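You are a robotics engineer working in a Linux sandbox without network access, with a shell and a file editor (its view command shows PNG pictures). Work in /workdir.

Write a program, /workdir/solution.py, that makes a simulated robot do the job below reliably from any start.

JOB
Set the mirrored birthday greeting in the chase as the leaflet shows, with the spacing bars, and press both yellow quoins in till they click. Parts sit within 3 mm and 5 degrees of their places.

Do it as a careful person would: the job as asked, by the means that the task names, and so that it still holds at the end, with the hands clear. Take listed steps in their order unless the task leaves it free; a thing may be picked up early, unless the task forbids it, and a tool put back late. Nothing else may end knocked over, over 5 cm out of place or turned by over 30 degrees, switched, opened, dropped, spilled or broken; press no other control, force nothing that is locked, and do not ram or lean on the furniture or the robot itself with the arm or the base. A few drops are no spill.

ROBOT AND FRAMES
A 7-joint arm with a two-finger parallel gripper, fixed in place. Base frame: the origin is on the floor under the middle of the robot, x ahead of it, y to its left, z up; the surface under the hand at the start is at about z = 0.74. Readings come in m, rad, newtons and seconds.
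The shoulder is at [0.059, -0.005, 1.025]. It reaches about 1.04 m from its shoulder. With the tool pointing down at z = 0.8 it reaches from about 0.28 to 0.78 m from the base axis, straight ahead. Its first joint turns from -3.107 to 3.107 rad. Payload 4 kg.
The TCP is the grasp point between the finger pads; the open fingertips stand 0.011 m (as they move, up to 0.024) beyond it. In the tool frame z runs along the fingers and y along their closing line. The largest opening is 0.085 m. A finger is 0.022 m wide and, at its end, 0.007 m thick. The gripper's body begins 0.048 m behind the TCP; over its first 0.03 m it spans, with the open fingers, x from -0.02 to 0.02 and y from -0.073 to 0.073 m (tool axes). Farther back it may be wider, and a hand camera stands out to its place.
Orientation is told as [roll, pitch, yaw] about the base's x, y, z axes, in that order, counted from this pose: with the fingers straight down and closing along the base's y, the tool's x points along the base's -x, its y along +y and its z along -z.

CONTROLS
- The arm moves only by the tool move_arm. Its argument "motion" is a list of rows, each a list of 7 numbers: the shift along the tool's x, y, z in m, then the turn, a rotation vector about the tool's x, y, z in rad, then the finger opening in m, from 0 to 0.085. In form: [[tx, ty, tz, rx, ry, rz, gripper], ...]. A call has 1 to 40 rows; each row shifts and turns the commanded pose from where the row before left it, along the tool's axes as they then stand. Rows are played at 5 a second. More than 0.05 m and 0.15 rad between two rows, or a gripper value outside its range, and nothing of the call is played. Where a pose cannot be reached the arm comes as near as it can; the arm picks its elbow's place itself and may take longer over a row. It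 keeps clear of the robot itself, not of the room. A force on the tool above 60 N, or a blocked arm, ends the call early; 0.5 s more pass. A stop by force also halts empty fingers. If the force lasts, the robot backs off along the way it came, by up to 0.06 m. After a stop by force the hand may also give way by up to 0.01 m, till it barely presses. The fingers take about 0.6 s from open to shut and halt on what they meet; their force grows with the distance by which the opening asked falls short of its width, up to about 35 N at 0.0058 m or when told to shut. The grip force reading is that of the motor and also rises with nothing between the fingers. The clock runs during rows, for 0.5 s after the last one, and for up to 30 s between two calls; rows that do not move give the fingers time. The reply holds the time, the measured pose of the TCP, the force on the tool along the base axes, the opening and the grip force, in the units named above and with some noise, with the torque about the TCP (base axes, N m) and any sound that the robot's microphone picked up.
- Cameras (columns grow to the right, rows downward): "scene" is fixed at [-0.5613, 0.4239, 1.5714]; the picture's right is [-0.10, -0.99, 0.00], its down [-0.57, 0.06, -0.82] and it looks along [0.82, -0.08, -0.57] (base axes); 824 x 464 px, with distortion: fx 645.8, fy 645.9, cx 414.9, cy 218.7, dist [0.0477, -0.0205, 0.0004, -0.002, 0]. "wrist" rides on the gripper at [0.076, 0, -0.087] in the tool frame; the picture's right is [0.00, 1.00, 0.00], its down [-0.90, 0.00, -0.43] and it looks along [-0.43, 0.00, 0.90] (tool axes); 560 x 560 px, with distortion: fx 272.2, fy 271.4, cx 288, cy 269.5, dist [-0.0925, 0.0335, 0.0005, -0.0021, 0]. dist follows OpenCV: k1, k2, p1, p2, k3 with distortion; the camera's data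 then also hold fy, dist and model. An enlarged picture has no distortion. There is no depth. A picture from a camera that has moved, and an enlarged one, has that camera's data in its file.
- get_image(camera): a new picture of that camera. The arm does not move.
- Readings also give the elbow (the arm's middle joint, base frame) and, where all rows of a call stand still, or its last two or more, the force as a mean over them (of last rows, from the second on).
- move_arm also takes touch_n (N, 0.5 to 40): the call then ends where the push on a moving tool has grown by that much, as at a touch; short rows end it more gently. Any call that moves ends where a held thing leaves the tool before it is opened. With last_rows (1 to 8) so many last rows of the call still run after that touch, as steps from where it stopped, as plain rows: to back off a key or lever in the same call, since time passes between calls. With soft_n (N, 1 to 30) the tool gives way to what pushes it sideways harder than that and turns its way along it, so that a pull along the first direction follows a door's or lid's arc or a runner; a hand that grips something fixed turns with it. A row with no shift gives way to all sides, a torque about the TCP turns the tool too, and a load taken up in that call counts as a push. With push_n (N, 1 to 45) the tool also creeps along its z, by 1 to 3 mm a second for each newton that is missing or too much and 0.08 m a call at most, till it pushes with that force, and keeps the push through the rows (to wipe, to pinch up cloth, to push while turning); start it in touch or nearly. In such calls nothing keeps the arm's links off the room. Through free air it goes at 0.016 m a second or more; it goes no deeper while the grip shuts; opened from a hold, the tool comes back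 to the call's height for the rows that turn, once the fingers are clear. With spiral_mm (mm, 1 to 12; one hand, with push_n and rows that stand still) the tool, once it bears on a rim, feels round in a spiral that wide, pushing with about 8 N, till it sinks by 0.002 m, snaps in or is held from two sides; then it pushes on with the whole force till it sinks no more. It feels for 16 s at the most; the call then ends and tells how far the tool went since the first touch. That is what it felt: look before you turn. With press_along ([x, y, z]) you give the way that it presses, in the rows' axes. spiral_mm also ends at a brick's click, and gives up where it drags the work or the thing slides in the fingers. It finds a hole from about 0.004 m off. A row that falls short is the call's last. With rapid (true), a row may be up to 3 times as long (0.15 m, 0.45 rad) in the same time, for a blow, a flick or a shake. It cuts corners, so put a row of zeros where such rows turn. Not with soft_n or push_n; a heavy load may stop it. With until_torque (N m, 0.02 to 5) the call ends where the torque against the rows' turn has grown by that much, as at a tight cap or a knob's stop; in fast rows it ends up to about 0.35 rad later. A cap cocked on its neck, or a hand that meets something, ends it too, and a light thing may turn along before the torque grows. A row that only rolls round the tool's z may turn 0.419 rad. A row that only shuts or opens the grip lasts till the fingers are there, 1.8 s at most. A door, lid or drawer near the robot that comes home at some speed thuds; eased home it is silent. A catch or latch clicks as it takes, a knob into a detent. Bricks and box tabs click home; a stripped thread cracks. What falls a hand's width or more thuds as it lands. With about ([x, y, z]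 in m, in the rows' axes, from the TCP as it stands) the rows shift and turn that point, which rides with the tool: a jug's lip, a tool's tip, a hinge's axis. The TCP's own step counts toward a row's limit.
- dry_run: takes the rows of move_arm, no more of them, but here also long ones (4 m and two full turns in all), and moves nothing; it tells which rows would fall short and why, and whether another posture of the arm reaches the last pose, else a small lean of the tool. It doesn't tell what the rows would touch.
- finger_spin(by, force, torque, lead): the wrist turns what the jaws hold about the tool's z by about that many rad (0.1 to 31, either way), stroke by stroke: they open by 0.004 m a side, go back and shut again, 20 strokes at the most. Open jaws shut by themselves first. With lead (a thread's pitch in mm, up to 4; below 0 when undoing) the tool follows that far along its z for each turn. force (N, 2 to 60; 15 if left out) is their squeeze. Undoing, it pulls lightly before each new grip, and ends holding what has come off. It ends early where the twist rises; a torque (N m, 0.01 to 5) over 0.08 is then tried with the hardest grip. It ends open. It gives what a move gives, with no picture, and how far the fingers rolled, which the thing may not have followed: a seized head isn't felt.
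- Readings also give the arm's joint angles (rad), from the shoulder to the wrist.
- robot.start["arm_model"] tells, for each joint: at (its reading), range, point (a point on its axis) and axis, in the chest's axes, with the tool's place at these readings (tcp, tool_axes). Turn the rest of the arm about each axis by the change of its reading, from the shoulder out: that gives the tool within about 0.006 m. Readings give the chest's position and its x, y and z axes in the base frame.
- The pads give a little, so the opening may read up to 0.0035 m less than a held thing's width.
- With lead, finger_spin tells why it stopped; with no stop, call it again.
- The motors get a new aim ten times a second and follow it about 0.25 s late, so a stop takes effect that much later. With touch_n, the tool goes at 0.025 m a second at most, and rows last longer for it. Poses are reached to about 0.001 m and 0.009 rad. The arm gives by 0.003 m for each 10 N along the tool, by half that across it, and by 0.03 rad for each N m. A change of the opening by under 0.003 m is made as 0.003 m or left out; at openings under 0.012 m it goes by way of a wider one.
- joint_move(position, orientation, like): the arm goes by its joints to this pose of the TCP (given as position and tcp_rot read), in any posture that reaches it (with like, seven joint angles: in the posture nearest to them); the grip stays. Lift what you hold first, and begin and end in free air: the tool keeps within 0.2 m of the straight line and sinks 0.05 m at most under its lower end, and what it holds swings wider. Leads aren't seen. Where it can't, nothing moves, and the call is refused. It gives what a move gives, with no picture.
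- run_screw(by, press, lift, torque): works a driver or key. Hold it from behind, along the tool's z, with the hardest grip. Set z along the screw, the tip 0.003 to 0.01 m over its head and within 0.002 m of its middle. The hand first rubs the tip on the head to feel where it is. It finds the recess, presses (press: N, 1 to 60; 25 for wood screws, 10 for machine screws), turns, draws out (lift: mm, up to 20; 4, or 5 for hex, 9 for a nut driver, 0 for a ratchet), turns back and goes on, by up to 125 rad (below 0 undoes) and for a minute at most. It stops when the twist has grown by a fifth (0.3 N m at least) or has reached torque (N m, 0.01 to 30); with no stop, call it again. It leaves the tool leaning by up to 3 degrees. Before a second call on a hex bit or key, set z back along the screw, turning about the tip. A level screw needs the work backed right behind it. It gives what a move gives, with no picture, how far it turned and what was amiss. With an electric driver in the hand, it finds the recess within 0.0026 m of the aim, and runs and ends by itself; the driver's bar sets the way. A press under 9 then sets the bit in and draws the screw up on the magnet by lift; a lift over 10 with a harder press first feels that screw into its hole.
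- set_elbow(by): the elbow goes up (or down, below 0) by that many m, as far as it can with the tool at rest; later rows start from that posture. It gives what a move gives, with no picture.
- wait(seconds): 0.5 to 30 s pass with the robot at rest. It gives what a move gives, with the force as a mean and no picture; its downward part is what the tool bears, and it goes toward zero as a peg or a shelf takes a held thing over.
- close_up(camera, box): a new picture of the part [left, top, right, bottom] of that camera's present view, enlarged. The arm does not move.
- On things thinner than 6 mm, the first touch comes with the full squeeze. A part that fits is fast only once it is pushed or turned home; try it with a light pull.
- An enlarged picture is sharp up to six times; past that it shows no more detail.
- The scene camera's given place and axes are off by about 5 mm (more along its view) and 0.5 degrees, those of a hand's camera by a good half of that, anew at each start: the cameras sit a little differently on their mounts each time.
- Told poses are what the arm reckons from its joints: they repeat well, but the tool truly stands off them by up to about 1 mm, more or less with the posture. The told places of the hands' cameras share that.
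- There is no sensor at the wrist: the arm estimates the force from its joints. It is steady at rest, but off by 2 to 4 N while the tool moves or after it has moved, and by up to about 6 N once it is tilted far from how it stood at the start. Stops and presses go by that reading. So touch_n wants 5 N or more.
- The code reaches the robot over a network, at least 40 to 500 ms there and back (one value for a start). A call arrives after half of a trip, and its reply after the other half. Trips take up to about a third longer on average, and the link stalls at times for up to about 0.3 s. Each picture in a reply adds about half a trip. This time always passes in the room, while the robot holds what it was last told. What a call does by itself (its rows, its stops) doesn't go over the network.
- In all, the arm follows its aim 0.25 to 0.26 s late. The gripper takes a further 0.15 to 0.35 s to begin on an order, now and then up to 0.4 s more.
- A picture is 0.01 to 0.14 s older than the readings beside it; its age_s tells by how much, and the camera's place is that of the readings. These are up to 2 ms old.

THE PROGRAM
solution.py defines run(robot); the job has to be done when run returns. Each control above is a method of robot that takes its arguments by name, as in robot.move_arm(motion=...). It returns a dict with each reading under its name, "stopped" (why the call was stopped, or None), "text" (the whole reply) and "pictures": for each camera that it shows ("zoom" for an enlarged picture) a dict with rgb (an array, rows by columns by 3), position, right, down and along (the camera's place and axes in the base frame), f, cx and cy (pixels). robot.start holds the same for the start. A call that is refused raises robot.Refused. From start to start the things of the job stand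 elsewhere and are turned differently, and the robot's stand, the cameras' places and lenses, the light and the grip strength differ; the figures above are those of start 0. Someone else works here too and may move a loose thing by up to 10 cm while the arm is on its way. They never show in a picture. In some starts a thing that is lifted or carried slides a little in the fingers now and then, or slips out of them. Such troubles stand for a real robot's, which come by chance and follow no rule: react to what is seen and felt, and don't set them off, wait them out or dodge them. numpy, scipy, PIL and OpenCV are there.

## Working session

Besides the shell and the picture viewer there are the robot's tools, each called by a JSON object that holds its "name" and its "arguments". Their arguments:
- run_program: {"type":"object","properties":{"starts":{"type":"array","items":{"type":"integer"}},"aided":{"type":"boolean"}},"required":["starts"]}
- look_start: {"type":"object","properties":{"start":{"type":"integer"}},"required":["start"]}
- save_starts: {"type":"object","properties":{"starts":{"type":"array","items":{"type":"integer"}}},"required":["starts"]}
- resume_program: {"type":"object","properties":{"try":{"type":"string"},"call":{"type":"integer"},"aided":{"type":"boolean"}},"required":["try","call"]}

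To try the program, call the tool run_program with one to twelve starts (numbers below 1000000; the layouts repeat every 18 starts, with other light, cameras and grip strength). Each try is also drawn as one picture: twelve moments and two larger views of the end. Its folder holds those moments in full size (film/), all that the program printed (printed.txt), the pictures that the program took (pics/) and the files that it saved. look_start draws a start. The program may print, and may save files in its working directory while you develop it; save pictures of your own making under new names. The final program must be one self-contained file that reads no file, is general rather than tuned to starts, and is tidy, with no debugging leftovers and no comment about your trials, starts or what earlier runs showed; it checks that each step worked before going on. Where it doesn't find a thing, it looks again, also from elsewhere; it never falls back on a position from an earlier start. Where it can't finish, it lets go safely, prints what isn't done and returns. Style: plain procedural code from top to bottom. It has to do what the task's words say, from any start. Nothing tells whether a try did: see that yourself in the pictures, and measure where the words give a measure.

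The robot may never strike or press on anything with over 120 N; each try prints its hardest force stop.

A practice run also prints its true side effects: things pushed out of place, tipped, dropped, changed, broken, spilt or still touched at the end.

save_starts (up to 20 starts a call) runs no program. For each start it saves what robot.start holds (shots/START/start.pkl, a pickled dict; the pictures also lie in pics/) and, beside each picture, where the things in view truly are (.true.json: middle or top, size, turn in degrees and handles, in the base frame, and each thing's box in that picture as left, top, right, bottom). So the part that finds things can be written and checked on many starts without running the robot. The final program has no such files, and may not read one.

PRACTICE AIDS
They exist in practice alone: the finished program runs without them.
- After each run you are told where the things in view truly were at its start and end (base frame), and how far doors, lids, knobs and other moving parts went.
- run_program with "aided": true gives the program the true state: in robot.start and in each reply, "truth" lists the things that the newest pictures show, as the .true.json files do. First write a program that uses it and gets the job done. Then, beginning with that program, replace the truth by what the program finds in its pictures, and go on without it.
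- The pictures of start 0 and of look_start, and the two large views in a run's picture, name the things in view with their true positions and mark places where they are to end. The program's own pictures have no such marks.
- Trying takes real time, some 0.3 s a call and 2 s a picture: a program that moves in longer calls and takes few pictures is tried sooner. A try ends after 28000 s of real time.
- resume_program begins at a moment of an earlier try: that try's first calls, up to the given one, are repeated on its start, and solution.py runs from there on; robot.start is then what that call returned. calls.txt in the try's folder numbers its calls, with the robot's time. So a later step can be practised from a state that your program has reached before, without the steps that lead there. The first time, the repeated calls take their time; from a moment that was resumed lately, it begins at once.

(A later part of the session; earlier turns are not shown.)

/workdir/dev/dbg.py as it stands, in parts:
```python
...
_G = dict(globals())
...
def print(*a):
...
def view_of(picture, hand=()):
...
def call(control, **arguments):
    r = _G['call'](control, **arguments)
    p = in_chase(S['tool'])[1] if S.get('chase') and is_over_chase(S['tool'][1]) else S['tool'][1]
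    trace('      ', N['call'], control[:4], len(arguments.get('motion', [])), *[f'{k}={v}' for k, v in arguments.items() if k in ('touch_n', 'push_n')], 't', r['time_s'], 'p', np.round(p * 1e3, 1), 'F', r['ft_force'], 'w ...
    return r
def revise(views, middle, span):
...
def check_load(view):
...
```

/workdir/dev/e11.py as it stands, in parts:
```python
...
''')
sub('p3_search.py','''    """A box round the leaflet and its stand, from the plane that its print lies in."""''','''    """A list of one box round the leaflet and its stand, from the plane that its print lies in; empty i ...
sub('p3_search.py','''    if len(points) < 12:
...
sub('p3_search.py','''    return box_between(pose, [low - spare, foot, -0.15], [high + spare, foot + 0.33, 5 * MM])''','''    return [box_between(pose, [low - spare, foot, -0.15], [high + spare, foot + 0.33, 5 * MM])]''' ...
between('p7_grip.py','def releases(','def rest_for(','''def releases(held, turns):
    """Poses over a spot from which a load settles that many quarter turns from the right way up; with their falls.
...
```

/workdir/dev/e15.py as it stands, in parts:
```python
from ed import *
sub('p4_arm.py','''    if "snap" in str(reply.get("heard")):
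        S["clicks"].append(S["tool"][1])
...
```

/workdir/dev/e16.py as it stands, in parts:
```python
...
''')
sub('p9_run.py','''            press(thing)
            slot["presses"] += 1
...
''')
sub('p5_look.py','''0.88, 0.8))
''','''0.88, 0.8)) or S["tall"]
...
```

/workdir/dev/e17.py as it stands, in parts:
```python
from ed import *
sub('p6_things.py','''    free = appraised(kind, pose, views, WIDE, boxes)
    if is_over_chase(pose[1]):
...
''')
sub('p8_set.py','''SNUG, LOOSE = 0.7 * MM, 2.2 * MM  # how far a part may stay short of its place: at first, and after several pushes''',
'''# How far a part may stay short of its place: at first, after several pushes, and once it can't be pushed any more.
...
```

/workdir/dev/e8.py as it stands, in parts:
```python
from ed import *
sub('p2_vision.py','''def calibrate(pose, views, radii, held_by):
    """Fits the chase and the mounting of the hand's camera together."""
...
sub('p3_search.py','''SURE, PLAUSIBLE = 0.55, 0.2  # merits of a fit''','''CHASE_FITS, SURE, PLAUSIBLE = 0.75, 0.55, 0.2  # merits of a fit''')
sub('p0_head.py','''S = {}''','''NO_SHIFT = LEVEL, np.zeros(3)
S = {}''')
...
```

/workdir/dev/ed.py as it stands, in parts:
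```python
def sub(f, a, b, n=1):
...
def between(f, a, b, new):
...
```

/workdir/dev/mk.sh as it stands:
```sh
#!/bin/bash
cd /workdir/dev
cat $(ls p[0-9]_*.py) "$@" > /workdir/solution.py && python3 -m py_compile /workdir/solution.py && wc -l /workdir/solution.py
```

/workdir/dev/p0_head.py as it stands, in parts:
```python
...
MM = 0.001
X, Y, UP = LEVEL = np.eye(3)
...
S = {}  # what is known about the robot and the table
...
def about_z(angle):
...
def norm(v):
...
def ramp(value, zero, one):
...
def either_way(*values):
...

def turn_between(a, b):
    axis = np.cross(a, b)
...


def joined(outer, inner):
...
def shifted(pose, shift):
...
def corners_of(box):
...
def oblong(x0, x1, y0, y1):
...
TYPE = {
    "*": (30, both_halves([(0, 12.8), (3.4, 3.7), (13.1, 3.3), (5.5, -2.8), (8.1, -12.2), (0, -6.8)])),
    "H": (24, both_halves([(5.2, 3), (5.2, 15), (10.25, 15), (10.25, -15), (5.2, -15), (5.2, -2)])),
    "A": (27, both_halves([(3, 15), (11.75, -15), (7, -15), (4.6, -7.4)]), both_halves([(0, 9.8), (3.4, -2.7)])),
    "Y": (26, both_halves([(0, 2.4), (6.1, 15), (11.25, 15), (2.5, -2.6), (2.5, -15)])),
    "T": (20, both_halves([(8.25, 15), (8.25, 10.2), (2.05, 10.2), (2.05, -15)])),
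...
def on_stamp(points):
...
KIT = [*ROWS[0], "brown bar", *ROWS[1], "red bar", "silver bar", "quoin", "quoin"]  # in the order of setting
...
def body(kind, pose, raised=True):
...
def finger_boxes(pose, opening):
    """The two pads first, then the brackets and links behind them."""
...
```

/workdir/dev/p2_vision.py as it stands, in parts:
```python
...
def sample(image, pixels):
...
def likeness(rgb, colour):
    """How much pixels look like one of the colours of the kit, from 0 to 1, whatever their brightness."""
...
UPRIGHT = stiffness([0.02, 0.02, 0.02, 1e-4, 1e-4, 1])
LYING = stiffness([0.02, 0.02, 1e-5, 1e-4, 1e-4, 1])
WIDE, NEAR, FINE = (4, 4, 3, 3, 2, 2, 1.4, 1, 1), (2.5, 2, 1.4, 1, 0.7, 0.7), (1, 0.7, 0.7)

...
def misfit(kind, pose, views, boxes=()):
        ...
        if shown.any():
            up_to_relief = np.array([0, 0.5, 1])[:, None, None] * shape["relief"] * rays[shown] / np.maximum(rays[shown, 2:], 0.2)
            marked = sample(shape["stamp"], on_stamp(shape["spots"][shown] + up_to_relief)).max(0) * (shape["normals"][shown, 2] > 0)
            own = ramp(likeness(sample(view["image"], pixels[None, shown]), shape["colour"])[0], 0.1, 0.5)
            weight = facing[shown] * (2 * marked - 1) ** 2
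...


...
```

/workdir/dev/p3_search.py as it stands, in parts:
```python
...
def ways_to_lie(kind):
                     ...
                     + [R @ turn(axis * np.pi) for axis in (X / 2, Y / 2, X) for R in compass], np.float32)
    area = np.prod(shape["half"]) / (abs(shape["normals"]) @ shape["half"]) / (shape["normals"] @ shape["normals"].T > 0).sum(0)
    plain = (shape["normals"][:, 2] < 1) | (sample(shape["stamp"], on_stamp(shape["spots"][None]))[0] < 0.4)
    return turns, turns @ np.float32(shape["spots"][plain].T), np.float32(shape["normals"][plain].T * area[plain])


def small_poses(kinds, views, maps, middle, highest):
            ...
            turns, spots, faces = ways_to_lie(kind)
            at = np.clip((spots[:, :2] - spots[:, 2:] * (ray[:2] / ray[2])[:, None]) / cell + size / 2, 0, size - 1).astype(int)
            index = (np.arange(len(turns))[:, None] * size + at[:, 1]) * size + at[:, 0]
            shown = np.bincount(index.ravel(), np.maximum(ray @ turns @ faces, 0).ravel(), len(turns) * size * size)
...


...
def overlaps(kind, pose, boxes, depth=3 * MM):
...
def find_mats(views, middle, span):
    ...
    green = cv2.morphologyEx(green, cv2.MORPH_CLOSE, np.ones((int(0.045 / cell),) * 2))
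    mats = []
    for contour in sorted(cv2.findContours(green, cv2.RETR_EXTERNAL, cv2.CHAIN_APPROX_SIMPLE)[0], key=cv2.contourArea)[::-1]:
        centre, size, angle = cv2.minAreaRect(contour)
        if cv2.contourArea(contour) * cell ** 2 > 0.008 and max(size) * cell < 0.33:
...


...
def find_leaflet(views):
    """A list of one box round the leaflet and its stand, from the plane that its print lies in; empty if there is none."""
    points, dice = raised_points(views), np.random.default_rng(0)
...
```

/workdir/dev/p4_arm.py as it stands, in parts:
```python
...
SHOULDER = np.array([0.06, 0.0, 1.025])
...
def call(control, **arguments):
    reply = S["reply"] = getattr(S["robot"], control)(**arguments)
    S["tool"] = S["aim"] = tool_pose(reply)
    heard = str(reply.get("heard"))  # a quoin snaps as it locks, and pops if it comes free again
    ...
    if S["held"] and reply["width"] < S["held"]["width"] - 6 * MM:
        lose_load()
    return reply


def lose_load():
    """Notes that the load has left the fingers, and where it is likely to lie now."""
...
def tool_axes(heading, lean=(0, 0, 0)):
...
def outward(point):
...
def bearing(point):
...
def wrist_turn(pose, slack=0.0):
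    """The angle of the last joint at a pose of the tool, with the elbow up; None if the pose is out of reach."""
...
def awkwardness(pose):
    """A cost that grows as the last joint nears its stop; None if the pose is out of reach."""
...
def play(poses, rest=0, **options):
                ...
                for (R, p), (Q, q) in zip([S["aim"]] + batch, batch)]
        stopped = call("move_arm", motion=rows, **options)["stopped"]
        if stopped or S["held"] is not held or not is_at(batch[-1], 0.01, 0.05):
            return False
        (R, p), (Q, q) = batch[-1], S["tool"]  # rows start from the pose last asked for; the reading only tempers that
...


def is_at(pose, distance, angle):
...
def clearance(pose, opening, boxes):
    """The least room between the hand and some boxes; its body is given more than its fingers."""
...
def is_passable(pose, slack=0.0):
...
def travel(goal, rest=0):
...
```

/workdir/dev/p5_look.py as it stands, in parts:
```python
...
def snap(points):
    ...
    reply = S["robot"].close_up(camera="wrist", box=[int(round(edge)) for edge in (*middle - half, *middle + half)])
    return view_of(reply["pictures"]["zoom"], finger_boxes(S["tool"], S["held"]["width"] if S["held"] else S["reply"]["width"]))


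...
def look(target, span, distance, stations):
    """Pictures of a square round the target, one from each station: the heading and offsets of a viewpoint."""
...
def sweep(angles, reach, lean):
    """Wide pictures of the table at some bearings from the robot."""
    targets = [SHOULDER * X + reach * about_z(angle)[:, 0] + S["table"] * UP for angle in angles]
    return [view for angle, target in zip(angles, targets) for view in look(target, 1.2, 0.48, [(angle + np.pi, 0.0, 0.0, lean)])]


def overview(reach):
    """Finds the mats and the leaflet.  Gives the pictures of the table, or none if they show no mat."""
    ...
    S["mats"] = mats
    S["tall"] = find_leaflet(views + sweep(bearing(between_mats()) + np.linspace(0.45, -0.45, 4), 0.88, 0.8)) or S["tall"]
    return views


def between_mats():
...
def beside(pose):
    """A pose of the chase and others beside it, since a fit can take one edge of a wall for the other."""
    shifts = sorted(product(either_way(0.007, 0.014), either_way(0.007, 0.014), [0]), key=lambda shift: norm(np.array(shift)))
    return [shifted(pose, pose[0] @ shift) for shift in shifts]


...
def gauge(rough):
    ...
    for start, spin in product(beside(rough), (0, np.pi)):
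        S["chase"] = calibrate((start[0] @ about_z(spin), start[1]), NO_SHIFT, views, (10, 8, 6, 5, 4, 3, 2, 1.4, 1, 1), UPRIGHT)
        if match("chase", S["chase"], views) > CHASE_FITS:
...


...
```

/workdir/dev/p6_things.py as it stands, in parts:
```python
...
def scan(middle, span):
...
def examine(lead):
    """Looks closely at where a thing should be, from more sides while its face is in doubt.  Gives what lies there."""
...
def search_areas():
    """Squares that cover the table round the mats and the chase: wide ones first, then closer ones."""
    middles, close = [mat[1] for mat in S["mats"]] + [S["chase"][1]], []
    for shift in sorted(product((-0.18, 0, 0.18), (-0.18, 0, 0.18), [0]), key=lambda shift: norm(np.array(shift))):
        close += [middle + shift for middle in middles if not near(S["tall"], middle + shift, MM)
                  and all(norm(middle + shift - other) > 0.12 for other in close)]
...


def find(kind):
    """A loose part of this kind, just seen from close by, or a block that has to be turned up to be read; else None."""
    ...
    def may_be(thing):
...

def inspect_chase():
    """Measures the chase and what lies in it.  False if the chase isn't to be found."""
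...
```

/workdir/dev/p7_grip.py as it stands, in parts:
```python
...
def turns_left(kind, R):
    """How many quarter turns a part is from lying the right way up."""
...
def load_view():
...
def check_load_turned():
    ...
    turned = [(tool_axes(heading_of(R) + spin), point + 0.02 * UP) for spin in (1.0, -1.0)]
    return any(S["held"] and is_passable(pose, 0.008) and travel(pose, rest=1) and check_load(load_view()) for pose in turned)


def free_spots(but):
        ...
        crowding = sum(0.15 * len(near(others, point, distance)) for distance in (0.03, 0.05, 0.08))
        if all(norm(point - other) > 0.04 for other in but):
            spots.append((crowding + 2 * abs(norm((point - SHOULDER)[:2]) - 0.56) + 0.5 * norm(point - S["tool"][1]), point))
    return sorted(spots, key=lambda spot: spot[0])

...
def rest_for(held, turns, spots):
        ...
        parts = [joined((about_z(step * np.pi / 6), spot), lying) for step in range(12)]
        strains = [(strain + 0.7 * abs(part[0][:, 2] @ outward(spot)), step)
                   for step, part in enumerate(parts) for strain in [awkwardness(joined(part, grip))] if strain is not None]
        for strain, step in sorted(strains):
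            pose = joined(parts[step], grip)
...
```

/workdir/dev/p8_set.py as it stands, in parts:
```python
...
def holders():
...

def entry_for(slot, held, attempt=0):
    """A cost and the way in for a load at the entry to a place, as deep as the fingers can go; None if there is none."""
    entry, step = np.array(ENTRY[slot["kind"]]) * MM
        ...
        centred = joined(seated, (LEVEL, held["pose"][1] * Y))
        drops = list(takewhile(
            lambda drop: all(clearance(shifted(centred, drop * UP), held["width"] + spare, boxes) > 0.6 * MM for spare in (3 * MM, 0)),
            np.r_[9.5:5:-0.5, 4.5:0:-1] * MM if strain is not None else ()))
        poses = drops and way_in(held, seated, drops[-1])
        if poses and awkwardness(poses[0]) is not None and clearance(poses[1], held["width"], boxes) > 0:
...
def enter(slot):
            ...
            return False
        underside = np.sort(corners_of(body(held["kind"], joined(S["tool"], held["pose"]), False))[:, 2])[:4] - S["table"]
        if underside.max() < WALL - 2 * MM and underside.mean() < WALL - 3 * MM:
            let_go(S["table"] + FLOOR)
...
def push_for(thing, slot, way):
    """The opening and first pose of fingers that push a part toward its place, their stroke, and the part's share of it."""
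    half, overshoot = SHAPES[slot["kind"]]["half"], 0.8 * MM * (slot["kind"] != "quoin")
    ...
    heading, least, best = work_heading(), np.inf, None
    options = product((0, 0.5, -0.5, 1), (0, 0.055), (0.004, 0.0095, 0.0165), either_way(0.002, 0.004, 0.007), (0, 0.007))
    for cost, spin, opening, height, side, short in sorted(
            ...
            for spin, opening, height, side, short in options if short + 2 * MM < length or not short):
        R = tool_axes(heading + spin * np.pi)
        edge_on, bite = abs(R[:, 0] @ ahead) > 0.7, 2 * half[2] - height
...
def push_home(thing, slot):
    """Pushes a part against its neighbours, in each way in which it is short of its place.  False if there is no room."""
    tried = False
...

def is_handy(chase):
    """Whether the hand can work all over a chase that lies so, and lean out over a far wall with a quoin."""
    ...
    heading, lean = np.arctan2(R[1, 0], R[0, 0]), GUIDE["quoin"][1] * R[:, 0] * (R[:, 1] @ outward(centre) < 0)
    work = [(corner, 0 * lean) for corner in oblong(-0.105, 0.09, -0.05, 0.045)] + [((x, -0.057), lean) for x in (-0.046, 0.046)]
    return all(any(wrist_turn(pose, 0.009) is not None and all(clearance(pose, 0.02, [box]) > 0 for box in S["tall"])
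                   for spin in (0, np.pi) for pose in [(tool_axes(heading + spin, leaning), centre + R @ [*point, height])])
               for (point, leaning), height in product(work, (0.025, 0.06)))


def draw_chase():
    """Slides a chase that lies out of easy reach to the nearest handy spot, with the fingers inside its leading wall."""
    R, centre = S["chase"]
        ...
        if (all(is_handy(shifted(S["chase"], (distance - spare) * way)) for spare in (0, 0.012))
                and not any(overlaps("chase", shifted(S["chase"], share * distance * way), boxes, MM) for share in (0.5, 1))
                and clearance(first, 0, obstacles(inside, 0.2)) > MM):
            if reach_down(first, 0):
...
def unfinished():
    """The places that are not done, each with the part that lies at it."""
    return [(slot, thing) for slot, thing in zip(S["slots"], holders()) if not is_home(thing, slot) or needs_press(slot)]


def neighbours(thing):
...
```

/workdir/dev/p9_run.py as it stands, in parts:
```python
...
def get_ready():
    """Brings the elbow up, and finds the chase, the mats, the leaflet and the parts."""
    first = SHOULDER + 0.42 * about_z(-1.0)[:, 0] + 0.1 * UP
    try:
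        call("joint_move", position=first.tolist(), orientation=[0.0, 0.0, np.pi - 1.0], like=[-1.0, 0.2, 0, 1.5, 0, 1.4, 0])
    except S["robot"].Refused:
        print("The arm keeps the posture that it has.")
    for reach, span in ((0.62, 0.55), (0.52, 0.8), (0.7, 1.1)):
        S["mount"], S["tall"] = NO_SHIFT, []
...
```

```bash
cd /workdir/dev && cp -r /workdir/dev/p[0-9]_*.py old/ && cat > e18.py <<'E'
from ed import *
sub('p2_vision.py','WIDE, NEAR, FINE = (4, 4, 3, 3, 2, 2, 1.4, 1, 1), (2.5, 2, 1.4, 1, 0.7, 0.7), (1, 0.7, 0.7)',
'''# How far a fit searches for edges in each of its rounds, in mm.
ROUGH, WIDE, NEAR = (10, 8, 6, 5, 4, 3, 2, 1.4, 1, 1), (4, 4, 3, 3, 2, 2, 1.4, 1, 1), (2.5, 2, 1.4, 1, 0.7, 0.7)''')
between('p2_vision.py','            up_to_relief = ','            own = ramp(likeness(sample','''            up_to_relief = shape["relief"] * rays[shown] / np.maximum(rays[shown, 2:], 0.2)
            passed = np.array([shape["spots"][shown] + share * up_to_relief for share in (0, 0.5, 1)])
            marked = sample(shape["stamp"], on_stamp(passed)).max(0) * (shape["normals"][shown, 2] > 0)
''')
sub('p3_search.py','''    area = np.prod(shape["half"]) / (abs(shape["normals"]) @ shape["half"]) / (shape["normals"] @ shape["normals"].T > 0).sum(0)
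''','''    on_same_face = (shape["normals"] @ shape["normals"].T > 0).sum(0)
    area = np.prod(shape["half"]) / (abs(shape["normals"]) @ shape["half"]) / on_same_face
''')
sub('p3_search.py','''            at = np.clip((spots[:, :2] - spots[:, 2:] * (ray[:2] / ray[2])[:, None]) / cell + size / 2, 0, size - 1).astype(int)
''','''            flattened = spots[:, :2] - spots[:, 2:] * (ray[:2] / ray[2])[:, None]
            at = np.clip(flattened / cell + size / 2, 0, size - 1).astype(int)
''')
sub('p3_search.py','''    mats = []
    for contour in sorted(cv2.findContours(green, cv2.RETR_EXTERNAL, cv2.CHAIN_APPROX_SIMPLE)[0], key=cv2.contourArea)[::-1]:
''','''    contours, mats = cv2.findContours(green, cv2.RETR_EXTERNAL, cv2.CHAIN_APPROX_SIMPLE)[0], []
    for contour in sorted(contours, key=cv2.contourArea, reverse=True):
''')
sub('p3_search.py','from the plane that its print lies in; empty if there is none.','from the plane of its print; empty if there is none.')
sub('p5_look.py','''    return view_of(reply["pictures"]["zoom"], finger_boxes(S["tool"], S["held"]["width"] if S["held"] else S["reply"]["width"]))
''','''    opening = (S["held"] or S["reply"])["width"]
    return view_of(reply["pictures"]["zoom"], finger_boxes(S["tool"], opening))
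''')
between('p5_look.py','    targets = [SHOULDER * X','def overview','''    views = []
    for angle in angles:
        target = SHOULDER * X + reach * about_z(angle)[:, 0] + S["table"] * UP
        views += look(target, 1.2, 0.48, [(angle + np.pi, 0.0, 0.0, lean)])
    return views


''')
sub('p5_look.py','''    S["tall"] = find_leaflet(views + sweep(bearing(between_mats()) + np.linspace(0.45, -0.45, 4), 0.88, 0.8)) or S["tall"]
''','''    beyond = sweep(bearing(between_mats()) + np.linspace(0.45, -0.45, 4), 0.88, 0.8)
    S["tall"] = find_leaflet(views + beyond) or S["tall"]
''')
sub('p5_look.py','''    shifts = sorted(product(either_way(0.007, 0.014), either_way(0.007, 0.014), [0]), key=lambda shift: norm(np.array(shift)))
    return [shifted(pose, pose[0] @ shift) for shift in shifts]
''','''    return [shifted(pose, pose[0] @ shift) for shift in level_shifts(0.007, 0.014)]
''')
sub('p0_head.py','''def turn_between(a, b):''','''def level_shifts(*steps):
    """A square grid of shifts, the shortest first."""
    return sorted(np.array(list(product(either_way(*steps), either_way(*steps), [0]))), key=norm)


def turn_between(a, b):''')
sub('p6_things.py','''    for shift in sorted(product((-0.18, 0, 0.18), (-0.18, 0, 0.18), [0]), key=lambda shift: norm(np.array(shift))):
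''','''    for shift in level_shifts(0.18):
''')
sub('p5_look.py','NO_SHIFT, views, (10, 8, 6, 5, 4, 3, 2, 1.4, 1, 1), UPRIGHT)','NO_SHIFT, views, ROUGH, UPRIGHT)')
between('p6_things.py','def find(kind):','def inspect_chase','''def may_be(thing, kind):
    """Whether a thing is of a kind, or is a block that has to be turned up to be read."""
    unread = thing["kind"] in TYPE and turns_left(thing["kind"], thing["pose"][0]) > 0
    return thing["kind"] == kind or kind in TYPE and unread


def promise(thing, kind):
    """How much a thing is worth a close look for a kind: first those taken for it, then the blocks most in doubt."""
    if thing["kind"] == kind:
        return 1 + thing["merit"]
    in_doubt = may_be(thing, kind) or kind in TYPE and thing["kind"] in TYPE and thing["merit"] < 0.68
    return 1 - abs(thing["merit"] - 0.48) if in_doubt and thing["merit"] > 0.33 else 0


def find(kind):
    """A loose part that may be of this kind, just seen from close by; None if there is none on the table."""
    examined = []
    for area in [None] + search_areas():
        if area:
            scan(*area)
        for _ in KIT:
            leads = [thing for thing in loose_things()
                     if promise(thing, kind) and all(norm(thing["pose"][1] - point) > 8 * MM for point in examined)]
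            if not leads:
                break
            lead = max(leads, key=lambda thing: promise(thing, kind))
            examined.append(lead["pose"][1])
            thing = examine(lead)
            if thing and may_be(thing, kind):
                return thing
    return None


''')
sub('p7_grip.py','''    return any(S["held"] and is_passable(pose, 0.008) and travel(pose, rest=1) and check_load(load_view()) for pose in turned)
''','''    return any(S["held"] and is_passable(pose, 0.008) and travel(pose, rest=1) and check_load(load_view())
               for pose in turned)
''')
sub('p7_grip.py','''        if all(norm(point - other) > 0.04 for other in but):
            spots.append((crowding + 2 * abs(norm((point - SHOULDER)[:2]) - 0.56) + 0.5 * norm(point - S["tool"][1]), point))
''','''        stretch = abs(norm((point - SHOULDER)[:2]) - 0.56)
        if all(norm(point - other) > 0.04 for other in but):
            spots.append((crowding + 2 * stretch + 0.5 * norm(point - S["tool"][1]), point))
''')
sub('p7_grip.py','''        strains = [(strain + 0.7 * abs(part[0][:, 2] @ outward(spot)), step)
                   for step, part in enumerate(parts) for strain in [awkwardness(joined(part, grip))] if strain is not None]
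''','''        strains = [(strain + 0.7 * abs(part[0][:, 2] @ outward(spot)), step) for step, part in enumerate(parts)
                   for strain in [awkwardness(joined(part, grip))] if strain is not None]
''')
sub('p8_set.py','"""A cost and the way in for a load at the entry to a place, as deep as the fingers can go; None if there is none."""',
'"""A cost and the way in for a load at the entry to a place, as deep as the fingers can go; else None."""')
sub('p8_set.py','''        drops = list(takewhile(
            lambda drop: all(clearance(shifted(centred, drop * UP), held["width"] + spare, boxes) > 0.6 * MM for spare in (3 * MM, 0)),
            np.r_[9.5:5:-0.5, 4.5:0:-1] * MM if strain is not None else ()))
''','''        drops = list(takewhile(lambda drop: can_let_go(shifted(centred, drop * UP), held["width"], boxes),
                               np.r_[9.5:5:-0.5, 4.5:0:-1] * MM if strain is not None else ()))
''')
sub('p8_set.py','''def entry_for(slot''','''def can_let_go(pose, width, boxes):
    return all(clearance(pose, width + spare, boxes) > 0.6 * MM for spare in (3 * MM, 0))


def entry_for(slot''')
sub('p8_set.py','''        underside = np.sort(corners_of(body(held["kind"], joined(S["tool"], held["pose"]), False))[:, 2])[:4] - S["table"]
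''','''        corners = corners_of(body(held["kind"], joined(S["tool"], held["pose"]), False))
        underside = np.sort(corners[:, 2])[:4] - S["table"]
''')
sub('p8_set.py','''"""The opening and first pose of fingers that push a part toward its place, their stroke, and the part's share of it."""''',
'''"""A push of a part toward its place: the opening, first pose and stroke of the fingers, and the part's gain."""''')
between('p8_set.py','    options = product((0, 0.5, -0.5, 1)','        R = tool_axes(heading + spin * np.pi)','''    spins, openings, heights, shorts = (0, 0.5, -0.5, 1), (0, 0.055), (0.004, 0.0095, 0.0165), (0, 0.007)
    options = [(0.2 * abs(spin) + 2 * opening + 15 * height + 25 * abs(side) + 100 * short,
                spin, opening, height, side, short)
               for spin, opening, height, short in product(spins, openings, heights, shorts)
               for side in either_way(0.002, 0.004, 0.007) if short + 2 * MM < length or not short]
    for cost, spin, opening, height, side, short in sorted(options):
''')
sub('p8_set.py','"""Pushes a part against its neighbours, in each way in which it is short of its place.  False if there is no room."""',
'"""Pushes a part against its neighbours, in each way in which it is short.  False if there is no room."""')
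between('p8_set.py','    work = [(corner, 0 * lean)','def draw_chase','''    work = [(corner, 0 * lean) for corner in oblong(-0.105, 0.09, -0.05, 0.045)]
    work += [((x, -0.057), lean) for x in (-0.046, 0.046)]
    return all(any(can_work_at((tool_axes(heading + spin, leaning), centre + R @ [*point, height]))
                   for spin in (0, np.pi)) for (point, leaning), height in product(work, (0.025, 0.06)))


''')
sub('p8_set.py','def is_handy(chase):','''def can_work_at(pose):
    return wrist_turn(pose, 0.009) is not None and all(clearance(pose, 0.02, [box]) > 0 for box in S["tall"])


def is_handy(chase):''')
sub('p8_set.py','"""Slides a chase that lies out of easy reach to the nearest handy spot, with the fingers inside its leading wall."""',
'"""Slides a chase that lies out of easy reach to the nearest handy spot, by the inside of its leading wall."""')
sub('p8_set.py','''                and not any(overlaps("chase", shifted(S["chase"], share * distance * way), boxes, MM) for share in (0.5, 1))
''','''                and not any(overlaps("chase", (R, centre + share * distance * way), boxes, MM) for share in (0.5, 1))
''')
sub('p8_set.py','''    return [(slot, thing) for slot, thing in zip(S["slots"], holders()) if not is_home(thing, slot) or needs_press(slot)]
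''','''    return [(slot, thing) for slot, thing in zip(S["slots"], holders())
            if not is_home(thing, slot) or needs_press(slot)]
''')
between('p9_run.py','    try:\n        call("joint_move"','    for reach, span','''    call("joint_move", position=first.tolist(), orientation=[0.0, 0.0, np.pi - 1.0], like=[-1.0, 0.2, 0, 1.5, 0, 1.4, 0])
''')
sub('p9_run.py','''    first = SHOULDER + 0.42 * about_z(-1.0)[:, 0] + 0.1 * UP
    call("joint_move", position=first.tolist(), orientation=[0.0, 0.0, np.pi - 1.0], like=[-1.0, 0.2, 0, 1.5, 0, 1.4, 0])
''','''    first, elbow_up = SHOULDER + 0.42 * about_z(-1.0)[:, 0] + 0.1 * UP, [-1.0, 0.2, 0, 1.5, 0, 1.4, 0]
    call("joint_move", position=first.tolist(), orientation=[0.0, 0.0, np.pi - 1.0], like=elbow_up)
''')
sub('p4_arm.py','''    reply = S["reply"] = getattr(S["robot"], control)(**arguments)
''','''    """Runs a control of the arm and takes in its readings.  False if it was refused or stopped."""
    try:
        reply = S["reply"] = getattr(S["robot"], control)(**arguments)
    except S["robot"].Refused as reason:
        print(f"The robot refused {control}: {reason}")
        S["aim"] = S["tool"]
        return False
''')
sub('p4_arm.py','''        lose_load()
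    return reply
''','''        lose_load()
    return not reply["stopped"]
''')
sub('p4_arm.py','''        stopped = call("move_arm", motion=rows, **options)["stopped"]
        if stopped or S["held"] is not held or not is_at(batch[-1], 0.01, 0.05):
''','''        if not call("move_arm", motion=rows, **options) or S["held"] is not held or not is_at(batch[-1], 0.01, 0.05):
''')
sub('dbg.py',"    r = _G['call'](control, **arguments)\n","    ok = _G['call'](control, **arguments); r = S['reply']\n")
sub('dbg.py',"r.get('heard') or '')\n    return r","r.get('heard') or '')\n    return ok")
E
python3 e18.py; awk 'length>120{print FILENAME":"FNR": "$0}' p[0-9]_*.py; grep -n "call(" p[0-9]_*.py; python3 t34.py 031_start98 90,91 92,93; cat p9_run.py
```

```text
p4_arm.py:10:def call(control, **arguments):
p4_arm.py:95:        if not call("move_arm", motion=rows, **options) or S["held"] is not held or not is_at(batch[-1], 0.01, 0.05):
p4_arm.py:174:        call("set_elbow", by=0.3)
p8_set.py:254:                call("move_arm", motion=[[0.0] * 7] * 10, push_n=force)
p9_run.py:8:    call("joint_move", position=first.tolist(), orientation=[0.0, 0.0, np.pi - 1.0], like=elbow_up)
[90, 91] [('H', 1.02, [56.5, 39.3, 6.5]), ('*', 1.0, [83.6, 39.7, 6.5]), ('P', 0.96, [-14.2, 39.8, 6.5]), ('*', 0.94, [-65.8, 39.6, 6.5]), ('A', 0.93, [31.0, 39.8, 6.5]), ('P', 0.93, [6.9, 39.8, 6.5]), ('Y', 0.92, [-37.7, 39.9, 6.5]), ('bro', 0.68, [4.3, -2.0, 3.0])] 8
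[92, 93] [('*', 1.1, [83.5, 39.8, 6.5]), ('H', 1.06, [56.5, 39.8, 6.5]), ('P', 1.02, [6.8, 39.8, 6.5]), ('P', 1.01, [-14.3, 39.8, 6.5]), ('A', 1.0, [30.9, 39.8, 6.5]), ('*', 1.0, [-65.8, 39.8, 6.5]), ('Y', 1.0, [-37.8, 39.9, 6.5]), ('bro', 0.8, [8.8, 15.9, 3.0])] 8


# ---------------------------------------------------------------- the job

def get_ready():
    """Brings the elbow up, and finds the chase, the mats, the leaflet and the parts."""
    first, elbow_up = SHOULDER + 0.42 * about_z(-1.0)[:, 0] + 0.1 * UP, [-1.0, 0.2, 0, 1.5, 0, 1.4, 0]
    call("joint_move", position=first.tolist(), orientation=[0.0, 0.0, np.pi - 1.0], like=elbow_up)
    for reach, span in ((0.62, 0.55), (0.52, 0.8), (0.7, 1.1)):
        S["mount"], S["tall"] = NO_SHIFT, []
        views = overview(reach)
        if views and any(gauge(rough) for rough in find_chase(views, between_mats(), span)[:4]):
            for mat in S["mats"]:
                scan(mat[1], 0.56)
            return inspect_chase()
    return False


def next_step():
    """Works on the first place that needs it, and looks at the outcome.  False when there is no more to do."""
    if unfinished() and S["draws"] < 4 and not is_handy(S["chase"]) and draw_chase():
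        S["draws"] += 1
        return inspect_chase()
    for slot, thing in unfinished():
        if slot["steps"] > 14:
            return False
        if not thing and not fill(slot):
            slot["steps"] += 4
            overview(0.62)
        if thing and not push_home(thing, slot):
            if not needs_press(slot):
                continue
            press(thing, slot)
        slot["steps"] += 1
        return inspect_chase()
    return False


def run(robot):
    S.update(robot=robot, reply=robot.start, tool=tool_pose(robot.start), aim=tool_pose(robot.start),
             lens=robot.start["pictures"]["wrist"], opening=OPEN, held=None, table=0.74, tall=[], things=[],
             slots=forme(), missed=[], locked=0, topples=0, draws=0)
    if not get_ready():
        print("Not done: the chase and the mats were not found, so nothing is set.")
        return
    while next_step():
        pass
    rise()
    left = ", ".join(name_of(slot["kind"]) for slot, _ in unfinished())
    print(f"Not done: {left}." if left else "The forme is set and both quoins have clicked.")
```

```bash
cd /workdir/dev && ./mk.sh dbg.py
```

```text
1926 /workdir/solution.py
```

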